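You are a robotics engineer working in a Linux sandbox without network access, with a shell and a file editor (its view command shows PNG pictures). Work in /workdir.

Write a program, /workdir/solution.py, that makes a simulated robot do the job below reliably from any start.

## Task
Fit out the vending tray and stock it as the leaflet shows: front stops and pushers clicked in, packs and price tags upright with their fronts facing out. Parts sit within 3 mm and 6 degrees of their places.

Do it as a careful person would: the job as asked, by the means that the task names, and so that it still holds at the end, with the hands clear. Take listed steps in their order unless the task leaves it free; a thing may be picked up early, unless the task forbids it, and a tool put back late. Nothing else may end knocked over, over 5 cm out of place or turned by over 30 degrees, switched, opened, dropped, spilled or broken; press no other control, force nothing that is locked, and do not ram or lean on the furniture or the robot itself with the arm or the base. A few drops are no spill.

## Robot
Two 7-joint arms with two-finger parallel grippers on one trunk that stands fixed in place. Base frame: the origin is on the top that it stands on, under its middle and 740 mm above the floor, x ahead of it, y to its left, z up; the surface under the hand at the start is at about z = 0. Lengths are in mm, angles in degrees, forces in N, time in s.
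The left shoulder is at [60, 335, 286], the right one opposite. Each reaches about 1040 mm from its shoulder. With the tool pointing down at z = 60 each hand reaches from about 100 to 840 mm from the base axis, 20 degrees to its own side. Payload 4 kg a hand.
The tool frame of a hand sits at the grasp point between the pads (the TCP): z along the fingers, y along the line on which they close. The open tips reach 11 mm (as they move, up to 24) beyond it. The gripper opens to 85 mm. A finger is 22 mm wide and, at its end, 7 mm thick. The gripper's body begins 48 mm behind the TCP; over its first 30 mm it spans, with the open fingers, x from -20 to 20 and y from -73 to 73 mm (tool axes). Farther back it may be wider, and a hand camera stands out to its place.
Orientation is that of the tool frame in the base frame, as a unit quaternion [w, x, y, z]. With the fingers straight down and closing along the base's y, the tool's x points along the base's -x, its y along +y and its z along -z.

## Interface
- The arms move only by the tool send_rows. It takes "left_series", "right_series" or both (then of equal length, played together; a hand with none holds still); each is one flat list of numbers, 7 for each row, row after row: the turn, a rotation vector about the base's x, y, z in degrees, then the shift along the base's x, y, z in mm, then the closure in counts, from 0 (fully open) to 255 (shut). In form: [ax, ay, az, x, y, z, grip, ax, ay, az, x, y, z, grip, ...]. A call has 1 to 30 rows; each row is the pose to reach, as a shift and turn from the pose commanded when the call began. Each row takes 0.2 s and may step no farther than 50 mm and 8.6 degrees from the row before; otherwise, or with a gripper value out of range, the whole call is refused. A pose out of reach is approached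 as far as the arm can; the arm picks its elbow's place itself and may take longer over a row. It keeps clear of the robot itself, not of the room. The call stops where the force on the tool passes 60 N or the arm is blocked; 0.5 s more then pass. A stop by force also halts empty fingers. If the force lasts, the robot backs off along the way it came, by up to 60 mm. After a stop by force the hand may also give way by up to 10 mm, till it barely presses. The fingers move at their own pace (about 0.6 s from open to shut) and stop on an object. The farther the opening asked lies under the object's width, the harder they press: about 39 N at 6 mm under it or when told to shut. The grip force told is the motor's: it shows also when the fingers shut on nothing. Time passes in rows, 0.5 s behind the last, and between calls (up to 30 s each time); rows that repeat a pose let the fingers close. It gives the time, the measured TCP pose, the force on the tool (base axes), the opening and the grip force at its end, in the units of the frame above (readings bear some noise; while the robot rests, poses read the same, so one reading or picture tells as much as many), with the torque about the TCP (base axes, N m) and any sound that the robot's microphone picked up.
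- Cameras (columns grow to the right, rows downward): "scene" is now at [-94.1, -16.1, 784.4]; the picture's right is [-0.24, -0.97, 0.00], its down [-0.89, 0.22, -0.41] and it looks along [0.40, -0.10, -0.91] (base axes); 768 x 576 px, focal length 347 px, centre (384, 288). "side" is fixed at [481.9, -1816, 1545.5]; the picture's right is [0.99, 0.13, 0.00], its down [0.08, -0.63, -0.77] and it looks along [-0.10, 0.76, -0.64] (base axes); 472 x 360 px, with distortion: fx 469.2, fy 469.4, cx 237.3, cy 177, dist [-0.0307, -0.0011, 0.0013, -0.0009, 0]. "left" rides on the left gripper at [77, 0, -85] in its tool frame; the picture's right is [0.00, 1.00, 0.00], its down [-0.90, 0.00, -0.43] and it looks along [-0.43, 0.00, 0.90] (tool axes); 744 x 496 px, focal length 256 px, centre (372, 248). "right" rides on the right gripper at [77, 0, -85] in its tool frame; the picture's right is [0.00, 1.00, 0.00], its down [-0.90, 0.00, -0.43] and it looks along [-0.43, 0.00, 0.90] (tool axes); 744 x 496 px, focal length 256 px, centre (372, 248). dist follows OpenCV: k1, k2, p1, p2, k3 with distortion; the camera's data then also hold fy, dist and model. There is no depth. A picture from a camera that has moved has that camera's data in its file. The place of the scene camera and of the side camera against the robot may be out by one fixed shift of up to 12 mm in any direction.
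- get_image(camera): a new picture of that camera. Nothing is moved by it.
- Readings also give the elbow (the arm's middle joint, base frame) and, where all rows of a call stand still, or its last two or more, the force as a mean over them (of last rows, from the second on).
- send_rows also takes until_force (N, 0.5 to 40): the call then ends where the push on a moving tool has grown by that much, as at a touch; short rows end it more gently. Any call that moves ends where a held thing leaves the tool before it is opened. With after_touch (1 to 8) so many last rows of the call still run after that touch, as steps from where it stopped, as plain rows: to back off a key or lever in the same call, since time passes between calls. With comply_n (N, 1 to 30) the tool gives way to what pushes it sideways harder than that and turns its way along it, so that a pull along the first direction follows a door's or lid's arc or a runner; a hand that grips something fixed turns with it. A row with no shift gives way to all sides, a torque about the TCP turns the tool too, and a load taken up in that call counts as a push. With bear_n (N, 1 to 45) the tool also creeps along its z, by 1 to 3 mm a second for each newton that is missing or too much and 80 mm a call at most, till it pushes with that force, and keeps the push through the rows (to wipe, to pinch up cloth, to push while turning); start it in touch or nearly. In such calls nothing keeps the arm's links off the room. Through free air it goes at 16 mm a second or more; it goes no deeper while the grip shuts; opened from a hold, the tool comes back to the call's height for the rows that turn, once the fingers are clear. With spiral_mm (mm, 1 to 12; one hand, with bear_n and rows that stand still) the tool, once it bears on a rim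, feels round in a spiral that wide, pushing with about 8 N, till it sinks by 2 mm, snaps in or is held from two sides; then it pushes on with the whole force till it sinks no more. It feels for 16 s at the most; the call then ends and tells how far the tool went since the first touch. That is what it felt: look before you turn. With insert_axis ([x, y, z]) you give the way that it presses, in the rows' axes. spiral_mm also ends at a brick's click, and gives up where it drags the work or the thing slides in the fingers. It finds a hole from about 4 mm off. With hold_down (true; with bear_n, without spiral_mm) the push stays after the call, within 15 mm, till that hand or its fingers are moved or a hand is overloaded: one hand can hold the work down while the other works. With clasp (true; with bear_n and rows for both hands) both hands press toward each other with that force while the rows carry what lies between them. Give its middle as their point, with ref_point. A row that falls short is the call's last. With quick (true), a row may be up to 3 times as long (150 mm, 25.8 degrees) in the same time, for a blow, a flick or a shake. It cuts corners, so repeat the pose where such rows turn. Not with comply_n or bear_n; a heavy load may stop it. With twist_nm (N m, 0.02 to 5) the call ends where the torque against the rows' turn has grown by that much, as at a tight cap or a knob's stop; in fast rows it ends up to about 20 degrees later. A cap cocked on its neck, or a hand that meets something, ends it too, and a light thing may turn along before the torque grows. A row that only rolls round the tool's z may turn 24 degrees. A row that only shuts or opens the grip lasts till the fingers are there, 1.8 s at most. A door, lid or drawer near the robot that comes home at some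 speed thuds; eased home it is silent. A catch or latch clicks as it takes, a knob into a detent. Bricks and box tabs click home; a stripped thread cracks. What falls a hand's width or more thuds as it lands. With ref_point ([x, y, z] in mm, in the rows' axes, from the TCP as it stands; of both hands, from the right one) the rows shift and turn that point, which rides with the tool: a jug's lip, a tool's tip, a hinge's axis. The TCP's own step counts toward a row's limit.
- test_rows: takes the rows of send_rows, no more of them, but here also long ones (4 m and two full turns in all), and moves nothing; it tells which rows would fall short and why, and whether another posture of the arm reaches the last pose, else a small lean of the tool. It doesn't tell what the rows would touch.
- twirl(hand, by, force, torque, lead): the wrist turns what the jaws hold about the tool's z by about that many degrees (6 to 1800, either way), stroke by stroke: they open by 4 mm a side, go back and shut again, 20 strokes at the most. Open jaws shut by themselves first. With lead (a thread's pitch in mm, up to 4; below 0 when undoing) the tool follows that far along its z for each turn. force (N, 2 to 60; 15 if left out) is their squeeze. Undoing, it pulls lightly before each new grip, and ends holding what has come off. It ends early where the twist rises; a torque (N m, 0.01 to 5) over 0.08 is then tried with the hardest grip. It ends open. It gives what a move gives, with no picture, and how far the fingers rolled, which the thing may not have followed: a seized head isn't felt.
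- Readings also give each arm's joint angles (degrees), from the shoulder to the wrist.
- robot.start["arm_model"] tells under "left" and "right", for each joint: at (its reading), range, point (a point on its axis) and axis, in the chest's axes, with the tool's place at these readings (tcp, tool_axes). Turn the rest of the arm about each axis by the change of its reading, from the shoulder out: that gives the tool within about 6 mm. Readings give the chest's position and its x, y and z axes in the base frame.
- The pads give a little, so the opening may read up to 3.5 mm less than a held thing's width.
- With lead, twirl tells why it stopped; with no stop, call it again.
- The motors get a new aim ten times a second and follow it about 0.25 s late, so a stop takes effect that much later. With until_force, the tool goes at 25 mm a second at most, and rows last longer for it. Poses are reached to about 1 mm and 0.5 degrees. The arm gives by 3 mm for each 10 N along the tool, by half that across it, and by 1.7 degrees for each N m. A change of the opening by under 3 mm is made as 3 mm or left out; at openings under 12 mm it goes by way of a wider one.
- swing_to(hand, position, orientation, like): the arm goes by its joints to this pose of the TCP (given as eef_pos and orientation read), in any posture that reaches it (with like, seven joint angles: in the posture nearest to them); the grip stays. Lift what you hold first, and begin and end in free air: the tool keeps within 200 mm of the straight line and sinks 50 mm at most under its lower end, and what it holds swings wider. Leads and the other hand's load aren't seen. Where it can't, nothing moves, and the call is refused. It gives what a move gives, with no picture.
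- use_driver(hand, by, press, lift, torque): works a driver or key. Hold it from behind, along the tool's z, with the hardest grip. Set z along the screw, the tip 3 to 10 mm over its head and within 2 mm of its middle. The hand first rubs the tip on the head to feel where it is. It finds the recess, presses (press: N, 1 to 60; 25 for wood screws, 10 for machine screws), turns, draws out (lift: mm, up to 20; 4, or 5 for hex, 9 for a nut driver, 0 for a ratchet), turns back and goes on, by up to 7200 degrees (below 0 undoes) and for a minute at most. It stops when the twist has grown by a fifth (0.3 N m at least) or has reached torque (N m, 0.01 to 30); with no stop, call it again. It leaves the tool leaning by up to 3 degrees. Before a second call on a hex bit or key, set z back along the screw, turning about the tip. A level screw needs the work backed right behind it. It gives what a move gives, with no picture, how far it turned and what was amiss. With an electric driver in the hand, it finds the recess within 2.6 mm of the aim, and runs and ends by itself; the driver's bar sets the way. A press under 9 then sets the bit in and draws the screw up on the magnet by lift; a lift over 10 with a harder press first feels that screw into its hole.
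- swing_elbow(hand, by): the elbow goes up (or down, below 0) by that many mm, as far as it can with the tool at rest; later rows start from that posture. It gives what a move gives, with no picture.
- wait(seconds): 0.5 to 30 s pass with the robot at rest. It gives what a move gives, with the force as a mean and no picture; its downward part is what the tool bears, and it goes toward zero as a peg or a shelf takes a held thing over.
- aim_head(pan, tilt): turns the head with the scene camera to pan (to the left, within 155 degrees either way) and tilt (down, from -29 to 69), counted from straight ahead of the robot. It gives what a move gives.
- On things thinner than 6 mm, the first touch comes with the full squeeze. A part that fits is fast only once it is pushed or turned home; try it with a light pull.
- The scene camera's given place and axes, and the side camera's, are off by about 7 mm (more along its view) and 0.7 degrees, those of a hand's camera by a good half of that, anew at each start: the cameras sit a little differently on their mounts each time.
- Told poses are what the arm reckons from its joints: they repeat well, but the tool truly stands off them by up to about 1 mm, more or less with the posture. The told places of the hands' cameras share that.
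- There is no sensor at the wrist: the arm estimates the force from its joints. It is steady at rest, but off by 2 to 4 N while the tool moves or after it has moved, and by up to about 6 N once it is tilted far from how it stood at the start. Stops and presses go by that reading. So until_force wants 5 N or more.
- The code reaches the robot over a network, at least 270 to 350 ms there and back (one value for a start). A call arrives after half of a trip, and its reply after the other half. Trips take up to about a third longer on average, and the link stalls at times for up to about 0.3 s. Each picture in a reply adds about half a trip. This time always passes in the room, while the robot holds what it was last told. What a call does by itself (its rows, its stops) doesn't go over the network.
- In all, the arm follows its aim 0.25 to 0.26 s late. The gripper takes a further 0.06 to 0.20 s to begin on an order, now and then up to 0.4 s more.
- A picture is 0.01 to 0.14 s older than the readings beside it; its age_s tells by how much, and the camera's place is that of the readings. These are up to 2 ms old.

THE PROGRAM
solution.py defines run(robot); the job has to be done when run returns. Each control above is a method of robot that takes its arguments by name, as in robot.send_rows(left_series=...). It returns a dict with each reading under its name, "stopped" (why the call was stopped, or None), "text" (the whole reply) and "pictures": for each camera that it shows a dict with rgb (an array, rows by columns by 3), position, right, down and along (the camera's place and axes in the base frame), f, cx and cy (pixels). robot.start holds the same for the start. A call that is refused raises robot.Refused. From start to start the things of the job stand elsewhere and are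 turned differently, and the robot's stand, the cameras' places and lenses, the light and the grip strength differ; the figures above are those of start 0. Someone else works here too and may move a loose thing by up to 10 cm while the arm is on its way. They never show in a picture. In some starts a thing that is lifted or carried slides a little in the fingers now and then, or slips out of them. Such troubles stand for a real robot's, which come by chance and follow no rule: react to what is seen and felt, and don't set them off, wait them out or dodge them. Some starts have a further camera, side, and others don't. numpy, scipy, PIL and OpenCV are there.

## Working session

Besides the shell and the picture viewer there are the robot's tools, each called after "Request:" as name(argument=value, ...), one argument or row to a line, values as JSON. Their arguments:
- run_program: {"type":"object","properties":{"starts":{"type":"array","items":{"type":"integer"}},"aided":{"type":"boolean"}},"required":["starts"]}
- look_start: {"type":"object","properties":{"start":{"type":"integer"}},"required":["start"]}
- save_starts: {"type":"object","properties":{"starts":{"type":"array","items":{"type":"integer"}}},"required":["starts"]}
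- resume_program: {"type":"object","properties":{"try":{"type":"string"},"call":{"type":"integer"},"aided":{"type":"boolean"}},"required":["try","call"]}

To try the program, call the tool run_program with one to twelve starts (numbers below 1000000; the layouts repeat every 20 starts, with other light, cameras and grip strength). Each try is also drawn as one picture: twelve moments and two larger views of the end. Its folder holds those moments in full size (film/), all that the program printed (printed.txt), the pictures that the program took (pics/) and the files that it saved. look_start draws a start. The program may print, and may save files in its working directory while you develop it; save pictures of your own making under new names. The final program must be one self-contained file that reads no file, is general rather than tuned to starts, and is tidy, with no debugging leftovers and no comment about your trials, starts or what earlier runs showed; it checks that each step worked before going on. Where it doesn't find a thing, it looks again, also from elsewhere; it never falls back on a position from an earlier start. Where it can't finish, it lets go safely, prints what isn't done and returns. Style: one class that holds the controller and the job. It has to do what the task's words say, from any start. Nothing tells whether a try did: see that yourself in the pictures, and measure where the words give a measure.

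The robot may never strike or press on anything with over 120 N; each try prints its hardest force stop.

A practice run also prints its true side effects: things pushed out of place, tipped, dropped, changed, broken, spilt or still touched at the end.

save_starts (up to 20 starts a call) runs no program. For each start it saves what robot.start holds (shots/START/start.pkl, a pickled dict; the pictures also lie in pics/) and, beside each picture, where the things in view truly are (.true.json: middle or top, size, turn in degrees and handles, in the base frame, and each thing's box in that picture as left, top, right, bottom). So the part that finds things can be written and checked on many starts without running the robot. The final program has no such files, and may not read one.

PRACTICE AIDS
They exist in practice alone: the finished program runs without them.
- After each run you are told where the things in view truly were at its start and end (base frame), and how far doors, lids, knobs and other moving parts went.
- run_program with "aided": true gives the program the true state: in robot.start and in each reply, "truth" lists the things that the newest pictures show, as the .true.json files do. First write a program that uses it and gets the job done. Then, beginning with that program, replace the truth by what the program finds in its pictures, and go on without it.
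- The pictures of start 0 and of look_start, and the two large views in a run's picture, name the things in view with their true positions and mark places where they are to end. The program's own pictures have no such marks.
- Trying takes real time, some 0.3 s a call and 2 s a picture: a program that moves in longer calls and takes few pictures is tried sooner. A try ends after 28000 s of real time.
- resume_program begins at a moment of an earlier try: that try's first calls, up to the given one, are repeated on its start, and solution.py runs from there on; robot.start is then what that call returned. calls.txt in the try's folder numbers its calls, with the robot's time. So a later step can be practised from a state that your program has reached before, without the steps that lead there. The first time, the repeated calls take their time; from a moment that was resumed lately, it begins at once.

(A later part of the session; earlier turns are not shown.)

```bash
cd /workdir && cat src/f_job.py | tail -n +351
```

```text
        grasps, (x, y) = part.shape.grasps, self.tray[:2, 3]
        cost = seatings[OTHER[giver]][0] + hold_costs(part)
        which = np.argsort(cost)[:min(60, np.isfinite(cost).sum())]
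        cost = cost[which] + tightness(hands_apart(first, width, grasps.pose[which], grasps.width[which]), 4, 14)
        spots = [(380, y + SIDE[giver] * 230, 190), (380, y - SIDE[giver] * 230, 190),
                 (x + 50, 0, 220), (x + 50, 0, 300)]
        best = Record(cost=np.inf)
        for k in np.argsort(cost)[:4]:
            if cost[k] + 0.5 < best.cost:
                extra, pose = meeting_place(giver, first, grasps.pose[which[k]], spots, self.obstacles(part))
                if cost[k] + extra < best.cost:
                    best = Record(cost=cost[k] + extra, grasp=which[k], meeting=pose)
        return best

    def plan(self, part, seatings, present=None):
        """The best way to pick this part up for its place, by one hand alone or to be handed over."""
        level = resting(part, part.pose, self.fixtures())
        pose = level if apart(level, part.pose)[1] < 12 and apart(level, part.pose)[0] < 7 else part.pose
        grasps, options, picks = part.shape.grasps, [], {}
        tools = pose @ grasps.pose
        for hand in SIDE:
            cost, opening = self.costs_at(hand, part, pose, HOVER, (14, 8))
            cost += hold_costs(part) + np.linalg.norm(self.tool(hand)[:2, 3] - pose[:2, 3]) / 1000
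            if hand == present:
                cost -= 0.5 * (np.sum(tools[:, :3, :3] * self.tool(hand)[:3, :3], (1, 2)) > 2.8)
            picks[hand] = cost, opening
            options += [(np.min(cost + seatings[hand][0]), hand, np.argmin(cost + seatings[hand][0]), False)]
        for hand, (cost, _) in picks.items():
            left = cost.copy()
            for _ in range(10):
                k = np.argmin(left)
                if left[k] + 5 >= min(options)[0]:
                    break
                options += [(cost[k] + 4 + self.transfer(part, hand, grasps.pose[k], grasps.width[k], seatings).cost,
                             hand, k, True)]
                left[(np.linalg.norm((tools - tools[k])[:, :3, 3], axis=1) < 12)
                     & (np.sum(tools[:, :3, :3] * tools[k, :3, :3], (1, 2)) > 2.95)] = np.inf
        cost, hand, k, handed = min(options)
        return Record(cost=cost, part=part, pose=pose, hand=hand, grasp=k, tool=tools[k], handed=handed,
                      opening=picks[hand][1][k])

    # ------------------------------------------------------------ handling

    def approach(self, plan, seatings):
        """Brings a hand over a part, looking first from above everything and then from close by."""
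        part, close = plan.part, False
        for _ in range(6):
            if np.isinf(plan.cost):
                raise RuntimeError(f"the {part.shape.name} cannot be grasped where it is")
            height = HOVER if close else max(HOVER, CRUISE + 25 - plan.tool[2, 3])
            self.park(OTHER[plan.hand])
            self.travel(plan.hand, raised(plan.tool, height), plan.opening, close)
            self.refresh(self.look(plan.hand), part)
            if height == HOVER and not self.missing():
                self.read_print(part)
            if self.missing():
                raise RuntimeError(f"a {self.missing()[0].shape.name} is not where it was")
            plan = self.plan(part, seatings, plan.hand)
            gap, angle = apart(self.tool(plan.hand), raised(plan.tool, height))
            close = np.isfinite(plan.cost) and gap < 30 and angle < 20
            if close and height == HOVER:
                return plan
        raise RuntimeError(f"the {part.shape.name} does not stay in one place")

    def grip(self, hand, part, k, pose):
        """Shuts the fingers on a part that stands at pose, gently on a pack, and checks the hold."""
        grasps = part.shape.grasps
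        width, opening = grasps.width[k], self.gaps[hand]
        gap = self.set_gap(hand, width - 3 if part.shape in (SMALL_PACK, LARGE_PACK) else max(width - 10, 0))
        if not max(width - 4, 1) < gap < width + 1.8 or self.state[hand + "_finger_force"] < 8:
            self.set_gap(hand, opening)
            raise RuntimeError(f"the fingers closed to {gap:.1f} mm on a {part.shape.name} {width:.0f} mm wide")
        grip = inverse(self.tool(hand)) @ pose
        nominal = inverse(grasps.pose[k])
        part.grip = shift(*(apply(grip, grasps.contact[k]) - apply(nominal, grasps.contact[k])) * (1, 0, 1)) @ nominal
        part.hand, part.width, part.grasp = hand, width, k

    def pick(self, plan, seatings):
        """Picks a part up; gives the plan as it stands after the close look."""
        plan = self.approach(plan, seatings)
        hand, grasps = plan.hand, plan.part.shape.grasps
        self.travel(hand, raised(plan.tool, HOVER - 4), plan.opening, True)
        try:
            if grasps.depth[plan.grasp] < 8:
                self.feel(hand, raised(plan.tool, 14), 9)
                self.feel(hand, raised(plan.tool, -5), 7, 2.0)
                spare = tip_reach(grasps.width[plan.grasp]) - tip_reach(plan.opening) - 0.5
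                self.glide(hand, raised(self.tool(hand), max(spare, 0)))
            else:
                self.feel(hand, plan.tool, 9, 4.0)
            if (self.tool(hand) - plan.tool)[2, 3] > 3.5:
                raise RuntimeError("the fingers met something on their way down")
            self.grip(hand, plan.part, plan.grasp, plan.pose)
        except RuntimeError:
            self.shunned.append((hand, plan.tool))
            raise
        self.glide(hand, raised(self.tool(hand), 45))
        return plan

    def hand_over(self, part, seatings):
        """Passes the held part to the other hand."""
        giver, taker, grasps, width = part.hand, OTHER[part.hand], part.shape.grasps, part.width
        way = self.transfer(part, giver, inverse(part.grip), width, seatings)
        if np.isinf(way.cost):
            raise RuntimeError(f"the {part.shape.name} cannot be handed over as it is held")
        self.travel(giver, way.meeting @ inverse(part.grip), low=True)
        pose = self.tool(giver) @ part.grip
        goal = pose @ grasps.pose[way.grasp]
        self.travel(taker, goal @ shift(z=-60), min(grasps.width[way.grasp] + 16, 85))
        try:
            self.glide(taker, goal @ shift(z=-30))
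            if self.feel(taker, goal, 9):
                raise RuntimeError("the taking hand met something")
            self.grip(taker, part, way.grasp, pose)
        except RuntimeError:
            self.glide(taker, goal @ shift(z=-80))
            raise
        self.set_gap(giver, min(width + 12, 85))
        self.glide(giver, self.tool(giver) @ shift(z=-70))
        self.park(giver)

    def let_go(self, hand):
        part = self.held(hand)
        part.hand, part.pose = None, self.tool(hand) @ part.grip
        part.last = part.pose[:3, 3]
        self.set_gap(hand, min(part.width + 8, 85))
        self.glide(hand, raised(self.tool(hand), 45))

    def put_down(self, hand):
        """Sets the held part down on a free spot of the table, upright if the grip allows it."""
        part, here = self.held(hand), self.tool(hand)
        ways = np.array([rest @ flip @ inverse(part.grip) for rest in part.shape.rests for flip in part.shape.alike])
        depth = -corners(placed(ways, gripper_boxes(part.width)))[..., 2].min((1, 2))
        way = ways[np.argmin(lean_of(ways) + 5 * np.maximum(depth, 0) - 25 * ((ways @ part.grip)[:, 2, 2] > 0.9))]
        tools = np.array([shift(x, y) @ turn("z", yaw) @ way for x in range(200, 561, 40)
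                          for y in range(-520, 521, 40) for yaw in range(0, 360, 60)])
        spots = tools @ part.grip
        cost = reach_cost(hand, tools) + self.shunning(hand, tools) + np.linalg.norm((tools - here)[:, :2, 3], axis=1) / 400
        cost += ramp(spots[:, 0, 3], 320, 200)
        boxes = self.obstacles(hand=hand)[1:]
        cost += tightness(clearance(placed(tools, self.load(hand)), boxes), 8, 30)
        cost += tightness(clearance(placed(spots, part.shape.boxes), boxes, 80.0), 10, 80)
        goal = tools[np.argmin(cost)]
        self.travel(hand, raised(goal, 20), low=True)
        self.feel(hand, raised(goal, -15), 7, 2.0)
        self.let_go(hand)

    def move_aside(self, parts):
        """Takes the first of these parts that can be grasped at all to a free spot of the table."""
        anyhow = {hand: (0.0, None) for hand in SIDE}
        for part in parts:
            plan = self.plan(part, anyhow)
            if np.isfinite(plan.cost):
                return self.put_down(self.pick(plan, anyhow).hand)
        raise RuntimeError(f"the {parts[0].shape.name} cannot be grasped where it is")

    def free_hands(self):
        """Lifts both hands clear and sets down what they hold; a part that is stuck is left where it is."""
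        for hand in sorted(SIDE, key=lambda hand: bool(self.held(hand))):
            here = self.tool(hand)
            if here[2, 3] < 140 and self.feel(hand, raised(here, 50), 14, 5.0) and self.held(hand):
                self.let_go(hand)
            if self.held(hand):
                self.park(OTHER[hand])
                self.put_down(hand)

    # ------------------------------------------------------------ seating

    def stir(self, hand, goal):
        """Rubs the held part round a widening spiral on what it rests on; tells whether it dropped."""
        start = (self.tool(hand) - goal)[:3, 3]
        for arc in np.split(SPIRAL, 8):
            stopped = self.send(hand, [shift(*start + (spot.real, spot.imag, -3.5)) @ goal for spot in arc])
            here = (self.tool(hand) - goal)[:3, 3]
            if here[2] < start[2] - 1.6 or stopped or self.snapped:
                self.send(hand, [shift(*here) @ goal])
                return not stopped
        self.send(hand, [shift(*start) @ goal] * 2)
        return False

    def lower(self, hand, goal, place):
        """Lowers the held part by feel; gives the height over its seat at which it comes to rest."""
        touched = self.feel(hand, raised(goal, place.entry), 8, 4.0)
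        for _ in range(5):
            if not touched:
                self.feel(hand, shift(*(self.aims[hand] - goal)[:2, 3], -5) @ goal, 7, 1.5 if place.entry < 30 else 3.0)
            seated = (self.tool(hand) - goal)[2, 3] < (2.6 if place.clicks else 4.5)
            if seated or self.snapped or not self.stir(hand, goal):
                break
            touched = False
        return (self.tool(hand) - goal)[2, 3]

    def press(self, hand, part, place, most):
        """Pushes down, harder step by step, until the part is heard to snap in or the hand slides."""
        start, rest, force = self.tool(hand), self.state[hand + "_wrist_force"][2], 0.0
        for wanted in range(12, most + 1, 7):
            if self.snapped or (start - self.tool(hand))[2, 3] > 4:
                break
            aim = self.aims[hand]
            if self.send(hand, in_steps([aim, raised(aim, -0.45 * max(wanted - force, 1))], 3.0, 3.0)):
                break
            force = self.state[hand + "_wrist_force"][2] - rest
        self.send(hand, [shift(*(self.tool(hand) - self.aims[hand])[:3, 3]) @ self.aims[hand]])
        if self.snapped:
            part.place, place.part = place, part

    def thumb_in(self, hand, part, place, goal):
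        """Presses on a part's top with the shut finger tips, which push harder than a pinch can."""
        on_top = raised(goal, PLATE + part.shape.size[2] + tip_reach(0) - goal[2, 3])
        self.travel(hand, raised(on_top, 15), 0.0, True)
        self.feel(hand, raised(on_top, -5), 7, 1.5)
        self.press(hand, part, place, 54)
        self.glide(hand, raised(on_top, 30))
        if not place.part:
            raise RuntimeError(f"the {part.shape.name} does not click in")

    def confirm(self, hand, part, place):
        """Checks from a little to one side that the part just let go sits in its place."""
        here = self.tool(hand)
        inward = np.sign((self.tray - here)[:3, 3] @ here[:3, 1])
        self.travel(hand, raised(here @ shift(y=45 * inward), 20), low=True)
        view = self.look(hand)
        self.track_tray(view)
        fault = self.fault(view, part, place)
        if fault:
            self.seek([view], part, [part.pose])
            raise RuntimeError(f"the {part.shape.name} {fault}")

    def seat(self, part, place, seatings):
        """Sets the held part in its place; it is seated once it is heard to click, or seen to sit right."""
        hand, self.snapped = part.hand, False
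        target = seatings[hand][1][part.grasp] @ inverse(part.grip)
        self.travel(hand, raised(self.tray @ target, place.clear), low=True)
        self.track_tray(self.look(hand))
        goal = self.tray @ target
        self.glide(hand, raised(goal, place.clear - 2))
        if self.lower(hand, goal, place) > 5 and not self.snapped:
            raise RuntimeError(f"the {part.shape.name} does not go into its place")
        if place.clicks:
            self.press(hand, part, place, 40)
        self.let_go(hand)
        if not place.part:
            self.confirm(hand, part, place)
            if place.clicks:
                self.thumb_in(hand, part, place, goal)
        part.pose, part.place, place.part = self.tray @ place.pose, place, part

    # ------------------------------------------------------------ the leaflet's steps

    def loose(self):
        return [part for part in self.standing() if not part.place]

    def bring(self, place):
        """Seats the part that is easiest to bring to this place, after clearing what is in the way."""
        tray = placed(self.tray, TRAY_BOXES[1:2])
        for part in self.loose():
            if box_distance(apply(part.pose, part.shape.middle) * (1, 1, 0), tray) < 1:
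                self.move_aside([part])
        parts = [part for part in self.loose() if (part.shape, part.colour) == (place.shape, place.colour)]
        if not parts:
            raise RuntimeError(f"no {place.colour} {place.shape.name} is to be found")
        seatings = self.seatings(parts[0], place)
        plan = min((self.plan(part, seatings) for part in parts), key=lambda plan: plan.cost)
        if np.isinf(plan.cost):
            near = sorted(self.loose(), key=lambda part: apart(part.pose, plan.pose)[0])
            self.move_aside(near[:3])
            plan = self.plan(plan.part, seatings)
        plan = self.pick(plan, seatings)
        if plan.handed:
            self.hand_over(plan.part, seatings)
        self.seat(plan.part, place, seatings)

    def attempt(self, name, step, tries):
        """Tries a step anew after each setback; tells whether it worked."""
        for _ in range(tries):
            try:
                step()
                return True
            except (RuntimeError, self.robot.Refused) as setback:
                print(f"{name}: {setback}")
                self.upset = True
        return False

    def fill(self, place):
        """Fills a place; after a setback the hands are freed and the parts found again first."""
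        if self.upset or self.missing():
            self.free_hands()
            self.search()
            self.upset = False
        if not place.part:
            self.bring(place)

    def inspect(self):
        """Looks the stocked tray over from two sides; a part that both show amiss gives up its place."""
        views, used = [], [90.0, -90.0]
        for _ in range(2):
            views += self.view_of(apply(self.tray, (-40, 0, 0)), 290, used, 0.4)
        for view in views:
            self.track_tray(view)
        for place in self.places:
            faults = [self.fault(view, place.part, place) for view in views]
            if faults and all(faults) and not place.clicks:
                print(f"{place.name}: it {faults[0]}")
                part, place.part.place, place.part = place.part, None, None
                self.seek(views, part, [part.pose])

    def withdraw(self):
        self.free_hands()
        for hand in SIDE:
            self.park(hand)

    def stock(self):
        """Fills the open places in the leaflet's order; tells whether all are filled."""
        return all(self.attempt(place.name, lambda: self.fill(place), 8) for place in self.places if not place.part)

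    def work(self):
        if self.attempt("Survey", self.survey, 3) and self.stock():
            self.attempt("Inspection", self.inspect, 2)
            self.stock()
        self.attempt("Withdrawing", self.withdraw, 4)
        undone = [place.name for place in self.places if not place.part]
        print("Not done: " + "; ".join(undone) if undone else "The tray is fitted out and stocked.")


def run(robot):
    Stocker(robot).work()
```

```bash
cd /workdir && cat src/e_plan.py foot.py
```

```text
# ---------------------------------------------------------------- grasps and routes

def grasps_of(shape, *pinches):
    """Tool poses in the part's frame. A pinch gives the closing axis, the span that it closes on,
    the areas where the pads may bear, how deep they go, and the step from one grasp to the next."""
    rows = []
    for axis, span, areas, depths, step in pinches:
        closing, (u, v), width = np.eye(3)[axis], np.delete(np.eye(3), axis, 0), span[1] - span[0]
        cloud = np.array([a * u + b * v for us, vs in areas for a in np.arange(us[0] + 0.5, us[1])
                          for b in np.arange(vs[0] + 0.5, vs[1])]) + np.mean(span) * closing
        for angle in np.radians(np.arange(0, 360, 15)):
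            approach = np.cos(angle) * u + np.sin(angle) * v
            across = np.cross(closing, approach)
            along, side = cloud @ approach, cloud @ across
            count = int(np.ptp(side) / 2 / step)
            for offset, depth in itertools.product(side.mean() + step * np.arange(-count, count + 1), depths):
                band = np.abs(side - offset) < 11
                tip = along[band].min() - 0.5 + depth
                met = band & (along < tip)
                for way in (1, -1) if met.sum() >= 48 else ():
                    pose = shift(*np.mean(span) * closing + offset * across + (tip - tip_reach(width)) * approach)
                    pose[:3, :3] = np.c_[way * across, way * closing, approach]
                    rows.append((pose, width, met.sum(), cloud[met].mean(0), depth))
    pose, width, area, contact, depth = map(np.array, zip(*rows))
    free = hand_clearance(pose, width + 1.5, shape.boxes) > 0.3
    return Record(pose=pose[free], width=width[free], area=area[free], contact=contact[free], depth=depth[free])


def hand_clearance(tools, gaps, boxes, enough=10.0):
    """Clearance of the hand at each of these poses and openings."""
    found = np.zeros(len(tools))
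    for gap in np.unique(gaps):
        found[gaps == gap] = clearance(placed(tools[gaps == gap], gripper_boxes(gap)), boxes, enough)
    return found


def pack_grasps(shape):
    x, y, z = ((-size / 2, size / 2) for size in shape.size)
    z = (0, shape.size[2])
    return grasps_of(shape, (1, y, [(x, z)], (23, 16), 7), (0, x, [(y, z)], (23,), 9))


DIVIDER.grasps = grasps_of(DIVIDER, (1, (-2, 2), [((-69.5, 69.5), (0, 40))], (18,), 6),
                           (2, (0, 40), [((-69.5, 69.5), (-2, 2))], (3.6,), 3))
STOP.grasps = grasps_of(STOP, (0, (4, 7), [((-25, 25), (6, 30))], (13,), 4),
                        (1, (-25, 25), [((-7, 7), (0, 6)), ((4, 7), (6, 30))], (9, 11.5, 16), 4))
PUSHER.grasps = grasps_of(PUSHER, (0, (-12.5, -8.5), [((-20, 20), (6, 50))], (15,), 4),
                          (1, (-20, 20), [((-12, 12), (0, 6)), ((-12.5, -8.5), (6, 50))], (14, 22), 5))
TAG.grasps = grasps_of(TAG, (0, (-2, 2), [((-21, 21), (0, 32))], (13,), 4),
                       (1, (-21, 21), [((-2, 2), (0, 32))], (3.6,), 4),
                       (2, (0, 32), [((-2, 2), (-21, 21))], (3.6,), 4))
SMALL_PACK.grasps, LARGE_PACK.grasps = pack_grasps(SMALL_PACK), pack_grasps(LARGE_PACK)


def lean_of(tools):
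    return np.degrees(np.arccos(np.clip(-tools[..., 2, 2], -1, 1)))


def reach_cost(hand, tools):
    """How awkward each tool pose is for this arm; infinite where it is out of reach."""
    joints, elbow, wrist = arm_postures(SHOULDERS[hand], SIDE[hand], tools[..., None, :, :], SWIVELS)
    cost = np.where(elbow[..., 2] > 200, strain(joints, SWIVELS), np.inf).min(-1)
    radius = np.linalg.norm((wrist[..., 0, :] - SHOULDERS[hand])[..., :2], axis=-1)
    from_mast = np.linalg.norm(wrist[..., 0, :2] - (-40, 0), axis=-1)
    usable = (radius > 150) & (from_mast > 150) & (np.abs(joints[..., 0, 6]) < 168)
    straight_wrist = ramp(joints[..., 5].min(-1), 24, 8)
    return np.where(usable, cost + ramp(from_mast, 230, 150) + 2 * straight_wrist, np.inf)


def tightness(gaps, least, ample):
    """Cost of a clearance: none where it is ample, infinite below the least."""
    return np.where(gaps > least, 2.5 * ramp(gaps, ample, least) ** 2, np.inf)


def grasp_costs(hand, part, pose, boxes, rise, extras):
    """Cost of each of the part's grasps with the part at this pose and the hand coming down on it,
    and the opening to come with."""
    grasps = part.shape.grasps
    tools = pose @ grasps.pose
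    cost, opening = np.full(len(tools), np.inf), grasps.width + extras[0]
    which = np.nonzero(lean_of(tools) < 62)[0]
    base = (reach_cost(hand, tools[which]) + reach_cost(hand, raised(tools[which], rise))) / 2
    low = boxes[:, 2, 3] + boxes[:, 3, 2] < PLATE + 1
    fine = np.isfinite(base)
    fine[fine] = hand_clearance(tools[which[fine]], grasps.width[which[fine]], boxes[low]) > 0.1
    which, base = which[fine], base[fine] + (lean_of(tools[which[fine]]) / 45) ** 2
    things = np.concatenate([boxes[~low], placed(pose, part.shape.boxes)])
    ledges = boxes[low & (boxes[:, 2, 3] > 0)]
    for k, extra in enumerate(extras):
        gaps = np.minimum(grasps.width[which] + extra, 85)
        room = np.min([hand_clearance(raised(tools[which], height), gaps, things[:-len(part.shape.boxes)])
                       for height in (0, 18, 36, rise)], 0)
        trial = base + 0.4 * k + tightness(room, 0.8, 6)
        trial += tightness(hand_clearance(tools[which], gaps, ledges), 0.1, 3)
        trial[hand_clearance(tools[which], gaps, things[-len(part.shape.boxes):]) < 1] = np.inf
        better = trial < cost[which]
        cost[which[better]], opening[which[better]] = trial[better], gaps[better]
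    return cost, opening


def hold_costs(part):
    """How poorly each grasp holds the part."""
    grasps = part.shape.grasps
    lever = np.linalg.norm(np.cross(grasps.contact - part.shape.middle, grasps.pose[:, :3, 1]), axis=1)
    return 1.5 * ramp(grasps.area, 300, 40) + 0.5 * lever / part.shape.size.max()


def seating_costs(part):
    """How poorly each grasp serves to set the part in its place while the hand camera watches it."""
    grasps = part.shape.grasps
    along = np.argmax(part.shape.size[:2])
    cost = (grasps.contact[:, along] / (0.15 * part.shape.size[along])) ** 2 + (lean_of(grasps.pose) / 25) ** 2
    if part.shape is DIVIDER:
        cost[np.abs(81.5 - grasps.contact[:, 0] * np.sign(grasps.pose[:, 0, 0]) - 72) > 22] = np.inf
    thin = np.abs(grasps.pose[:, 1 - along, 1]) > 0.9
    return cost + 4.0 * (thin == (part.shape in (SMALL_PACK, LARGE_PACK)))


def hands_apart(first, first_width, seconds, second_widths):
    """Least gap between two hands on one part, as the second comes open and the first leaves open."""
    shut, loose = placed(first, gripper_boxes(first_width)), gripper_boxes(min(first_width + 12, 85))
    leaving = np.concatenate([placed(first @ shift(z=-back), loose) for back in (0, 25, 50)])
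    coming = [hand_clearance(seconds @ shift(z=-back), np.minimum(second_widths + 16, 85), shut, 15.0)
              for back in (0, 25, 50)]
    return np.min(coming + [hand_clearance(seconds, second_widths, leaving, 15.0)], 0)


def meeting_place(giver, first, second, spots, boxes):
    """Where to hold a part out so that both hands reach their grasps of it: (cost, its pose)."""
    down = unit(first[:3, 2] + second[:3, 2] + 1e-3 * first[:3, 0])
    across = -SIDE[giver] * unit(first[:3, 2] - second[:3, 2] + 1e-3 * first[:3, 0])
    level = np.eye(4)
    level[:3, :3] = Rotation.align_vectors([-Z, Y], [down, across])[0].as_matrix()
    level = level @ shift(*-(first[:3, 3] + second[:3, 3]) / 2)
    turns = np.array(list(itertools.product((0, -25, 25, -50, 50), (0, -20, 20), (0, -25, 25))))
    poses = np.concatenate([shift(*spot) @ turn("z", turns[:, 0]) @ turn("x", turns[:, 1])
                            @ turn("y", turns[:, 2]) @ level for spot in spots])
    cost = np.repeat(0.15 * np.arange(len(spots)), len(turns))
    for hand, grasp in ((giver, first), (OTHER[giver], second)):
        for back in (0, 60):
            cost += 0.5 * reach_cost(hand, poses @ grasp @ shift(z=-back))
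        cost += (lean_of(poses @ grasp) / 90) ** 2
    for k in np.argsort(cost)[:12]:
        hands = placed(poses[k] @ np.array([first, second]), gripper_boxes(60))
        if np.isfinite(cost[k]) and clearance(hands, boxes).min() > 25:
            return cost[k], poses[k]
    return np.inf, None


def sweep(hand, start, goal, roll, curved):
    """Tool poses from start to goal, with the wrist going round the shoulder or straight,
    and the last joint, now at roll, turning evenly."""
    shoulder, share = SHOULDERS[hand], np.linspace(0, 1, 33)[:, None]
    a, b = (pose[:3, 3] - HAND_LENGTH * pose[:3, 2] - shoulder for pose in (start, goal))
    wrist = a + share * (b - a)
    if curved:
        flat = np.exp(np.log(a[0] + 1j * a[1]) * (1 - share) + np.log(b[0] + 1j * b[1]) * share)
        wrist[:, :2] = np.c_[flat.real, flat.imag]
    tilt = Rotation.align_vectors([goal[:3, 2]], [start[:3, 2]])[0].as_rotvec()
    poses = np.tile(np.eye(4), (len(share), 1, 1))
    poses[:, :3, :3] = Rotation.from_rotvec(share * tilt).as_matrix() @ start[:3, :3]
    poses[:, :3, 3] = shoulder + wrist + HAND_LENGTH * poses[:, :3, 2]
    rolls = arm_postures(shoulder, SIDE[hand], np.concatenate([poses, [goal]]), SWIVELS[0])[0][:, 6]
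    along = np.unwrap(rolls[:-1], period=360)
    along += 360 * np.round((roll - along[0]) / 360)
    return poses @ turn("z", SIDE[hand] * (along[0] + share[:, 0] * (rolls[-1] - along[0]) - along))


def route(hand, start, goal, roll, load, boxes, lowest):
    """Rows for the lowest way from start to goal, up, across and down, on which hand and load stay clear.
    Only the boxes that are close at either end may be passed closely."""
    ends = np.array([clearance(placed(np.array([start, goal]), load), box[None], 6.0) for box in boxes])
    if ends[:, 1].min() < -1:
        return []
    boxes, best = grown(boxes, ends.min(1, keepdims=True) - 6), (np.inf, [])
    sweeps = [sweep(hand, start, goal, roll, curved) for curved in (False, True)]
    for level, poses in itertools.product(np.unique(np.maximum((0, 40, 65, 95, 130, 180, 280), lowest)), sweeps):
        if level / 100 > best[0]:
            break
        poses = poses.copy()
        poses[:, 2, 3] += np.maximum(level - corners(placed(poses, load))[..., 2].min((1, 2)), 0)
        legs = [start, poses[0]], poses, [poses[-1], goal]
        upright = [between(*leg, share) for leg in legs[::2] for share in np.linspace(0, 1, 6)]
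        awkward = reach_cost(hand, poses[2:-2])
        cost = (level / 100 + tightness(clearance(placed(poses, load), boxes).min(), 4.5, 20)
                + 0.2 * np.minimum(awkward, 5).max() + 0.7 * np.isinf(awkward).sum())
        if cost < best[0] and clearance(placed(np.array(upright), load), boxes).min() > 4.5:
            best = cost, legs
    rows = []
    for leg in best[1]:
        if max(apart(leg[0], leg[-1])) > 0.5:
            rows += rows[-1:] + in_steps(leg, 42.0, 8.0)
    return rows


def in_steps(poses, length, angle):
    """A path resampled so that no step is longer or turns more than this."""
    effort = np.cumsum([0] + [max(np.divide(apart(a, b), (length, angle))) + 1e-6
                              for a, b in zip(poses, poses[1:])])
    marks = np.interp(np.linspace(0, effort[-1], int(effort[-1]) + 2)[1:], effort, np.arange(len(poses)))
    return [between(poses[k], poses[k + 1], mark - k)
            for mark, k in zip(marks, np.minimum(marks.astype(int), len(poses) - 2))]


# ==== development logging (not part of the final program)
import pickle as _pk, time as _tm, traceback as _tb
np.set_printoptions(precision=1, suppress=True, linewidth=200)
_LOG = open("log.txt", "w"); _N = [0]; _J = [None]
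def _L(*a): print(f"{_J[0].state['clock']:6.1f}", *a, file=_LOG, flush=True)
def _d(a, b): return f"{(a - b)[:3, 3]}{turn_between(b, a)}"
def _snap(self):
    return dict(state={k: v for k, v in self.state.items() if k not in ("pictures", "arm_model")}, gaps=dict(self.gaps), mounts=self.mounts, tray=self.tray, bench=self.bench, leaflet=self.leaflet, shunned=list(self.shunned),
                parts=[{**vars(p), "shape": p.shape.name, "place": None if not p.place else [q is p.place for q in self.places].index(True)} for p in self.parts])
def _wrap(name, after=None, before=None):
    f = getattr(Stocker, name)
    def g(self, *a, **k):
        _J[0] = self
        c = before(self, *a, **k) if before else None
        try: r = f(self, *a, **k)
        except Exception as e:
            if not getattr(e, "told", 0): e.told = 1; _L("!!", name, e)
            raise
        if after: after(self, r, c, *a, **k)
        return r
    setattr(Stocker, name, g)
def _look(self, view, c, cam):
    _N[0] += 1; view.n = _N[0]
    _pk.dump(dict(_snap(self), cam=cam, pic={**_PIC[0], "rgb": cv2.imencode(".png", _PIC[0]["rgb"])[1]}, truth=_PIC[1]), open(f"v{_N[0]:03d}.pkl", "wb"))
    p = self.held(cam) if cam in SIDE else None
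    _L("look", _N[0], cam, "call", _PIC[2], *(("HELD", _true(p, self.tool(cam) @ p.grip)) if p else ()))
def _send(self, r, c, hand, poses, **k):
    s = self.state; t = [l[:200] for l in s["text"].split("\n") if not l.startswith(("left_", "right_", "chest", "head", "clock", "left joints", "right joints", "stopped in"))]
    _L("  ", hand[0], len(poses), k.get("until_force", ""), "STOP " + s["stopped"][10:75] if s["stopped"] else "", np.array(s[hand + "_eef_pos"]), "e", _d(self.tool(hand), poses[-1]), "F", np.array(s[hand + "_wrist_force"]), "g", s[hand + "_finger_gap"], s[hand + "_finger_force"], *t)
def _true(part, pose=None):
    pose = part.pose if pose is None else pose
    c = apply(pose, part.shape.middle)
    m = [t for t in _PIC[1] or [] if np.allclose(sorted(t["size"]), sorted(part.shape.size), atol=1.1) and np.linalg.norm(c - t["centre"]) < 25]
    m.sort(key=lambda t: np.linalg.norm(c - t["centre"]))
    return f"true-est {m[0]['centre'] - c} yaw {wrap(m[0]['yaw'] + 90 - np.degrees(np.arctan2(pose[1, 0], pose[0, 0]))):.0f} tilt {m[0]['tilt']}" if m else ""
def _note(self, r, c, part, f):
    _L("    note", part.colour, part.shape.name, apply(part.pose, part.shape.middle), f"t{np.degrees(np.arccos(np.clip(part.pose[2, 2], -1, 1))):.0f} m{f.merit:.2f} sh{f.share:.2f} L{f.lead:.0f}", _true(part))
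_PIC = [None, None, 0]
_wrap("look", _look); _wrap("send", _send); _wrap("note", _note)
_wrap("track_tray", lambda s, r, c, v: _L("  tray", _d(s.tray, c), "same" if c is s.tray else ""), lambda s, v: s.tray)
_wrap("plan", lambda s, r, c, *a: _L("  plan", r.hand, f"{r.cost:.1f}", "handed" if r.handed else "", r.tool[:3, 3], f"lean {lean_of(r.tool):.0f} open {r.opening:.0f} cpu {_tm.process_time() - c:.1f}"), lambda *a: _tm.process_time())
_wrap("survey", lambda s, r, c: _L("survey", s.tray[:2, 3], f"{heading(s.tray, DIVIDER):.2f} {heading(s.bench, DIVIDER):.2f}", s.bench[:2, 3], s.leaflet[:2, 3], {k: (m[:3, 3], turn_between(np.eye(4), m)) for k, m in s.mounts.items()}, "missing", [p.shape.name for p in s.missing()]))
_sf = seat_fit
def seat_fit(views, part, seat, *a):
    f = _sf(views, part, seat, *a)
    _L("  FIT", part.colour, part.shape.name, f"m{f.merit:.2f} sh{f.share:.2f} L{f.lead:.0f}", apply(f.pose - seat, part.shape.middle), f"{difference(part.shape, f.pose, seat)[1]:.1f}", _true(part, seat)); return f
_wrap("stir", lambda s, r, c, h, g: _L("  STIR", r, c[0], "->", (s.tool(h) - g)[:3, 3], f"{s.state['clock'] - c[1]:.0f}s"), lambda s, h, g: ((s.tool(h) - g)[:3, 3], s.state["clock"]))
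_wrap("lower", lambda s, r, c, h, g, p: _L("  LOW", (s.tool(h) - g)[:3, 3]))
_wrap("seat", lambda s, r, c, p, pl, se: _L("OK", pl.name))
def _fill(s, place):
    _L("== fill", place.name, "call", _PIC[2]); _pk.dump(_snap(s), open(f"c{_PIC[2]:04d}.pkl", "wb"))
_wrap("fill", None, _fill)
for _n in ("hand_over", "free_hands", "search", "put_down", "press", "thumb_in", "move_aside", "unwind", "inspect", "withdraw", "view_of"): _wrap(_n, None, lambda s, *a, _n=_n: _L("-", _n))
_wrap("pick"); _wrap("bring")
class _Proxy:
    def __init__(s, r): s._r = r; s.start = r.start; s.Refused = r.Refused
    def __getattr__(s, n):
        def g(**k):
            _PIC[2] += 1; r = getattr(s._r, n)(**k)
            if n == "get_image": _PIC[:2] = r["pictures"][k["camera"]], r.get("truth")
            return r
        return g
def restore(job, c):
    S = {x.name: x for x in (DIVIDER, STOP, PUSHER, TAG, SMALL_PACK, LARGE_PACK)}
    for k in ("gaps", "mounts", "tray", "bench", "leaflet", "shunned"): setattr(job, k, c[k])
    for p, q in zip(job.parts, c["parts"]):
        vars(p).update(q, shape=S[q["shape"]], place=None if q["place"] is None else job.places[q["place"]])
        if p.place: p.place.part = p
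def run(robot):
    job = Stocker(_Proxy(robot)); _J[0] = job
    if RESUME:
        restore(job, _pk.loads(RESUME)); job.survey = lambda: None
    if ONLY: job.stock = lambda: all(job.attempt(p.name, lambda: job.fill(p), 8) for p in [job.places[k] for k in ONLY] if not p.part) and False
    try: job.work()
    except Exception: _tb.print_exc(); _L(_tb.format_exc())
    print("cpu", round(_tm.process_time()), "clock", job.state["clock"])
```

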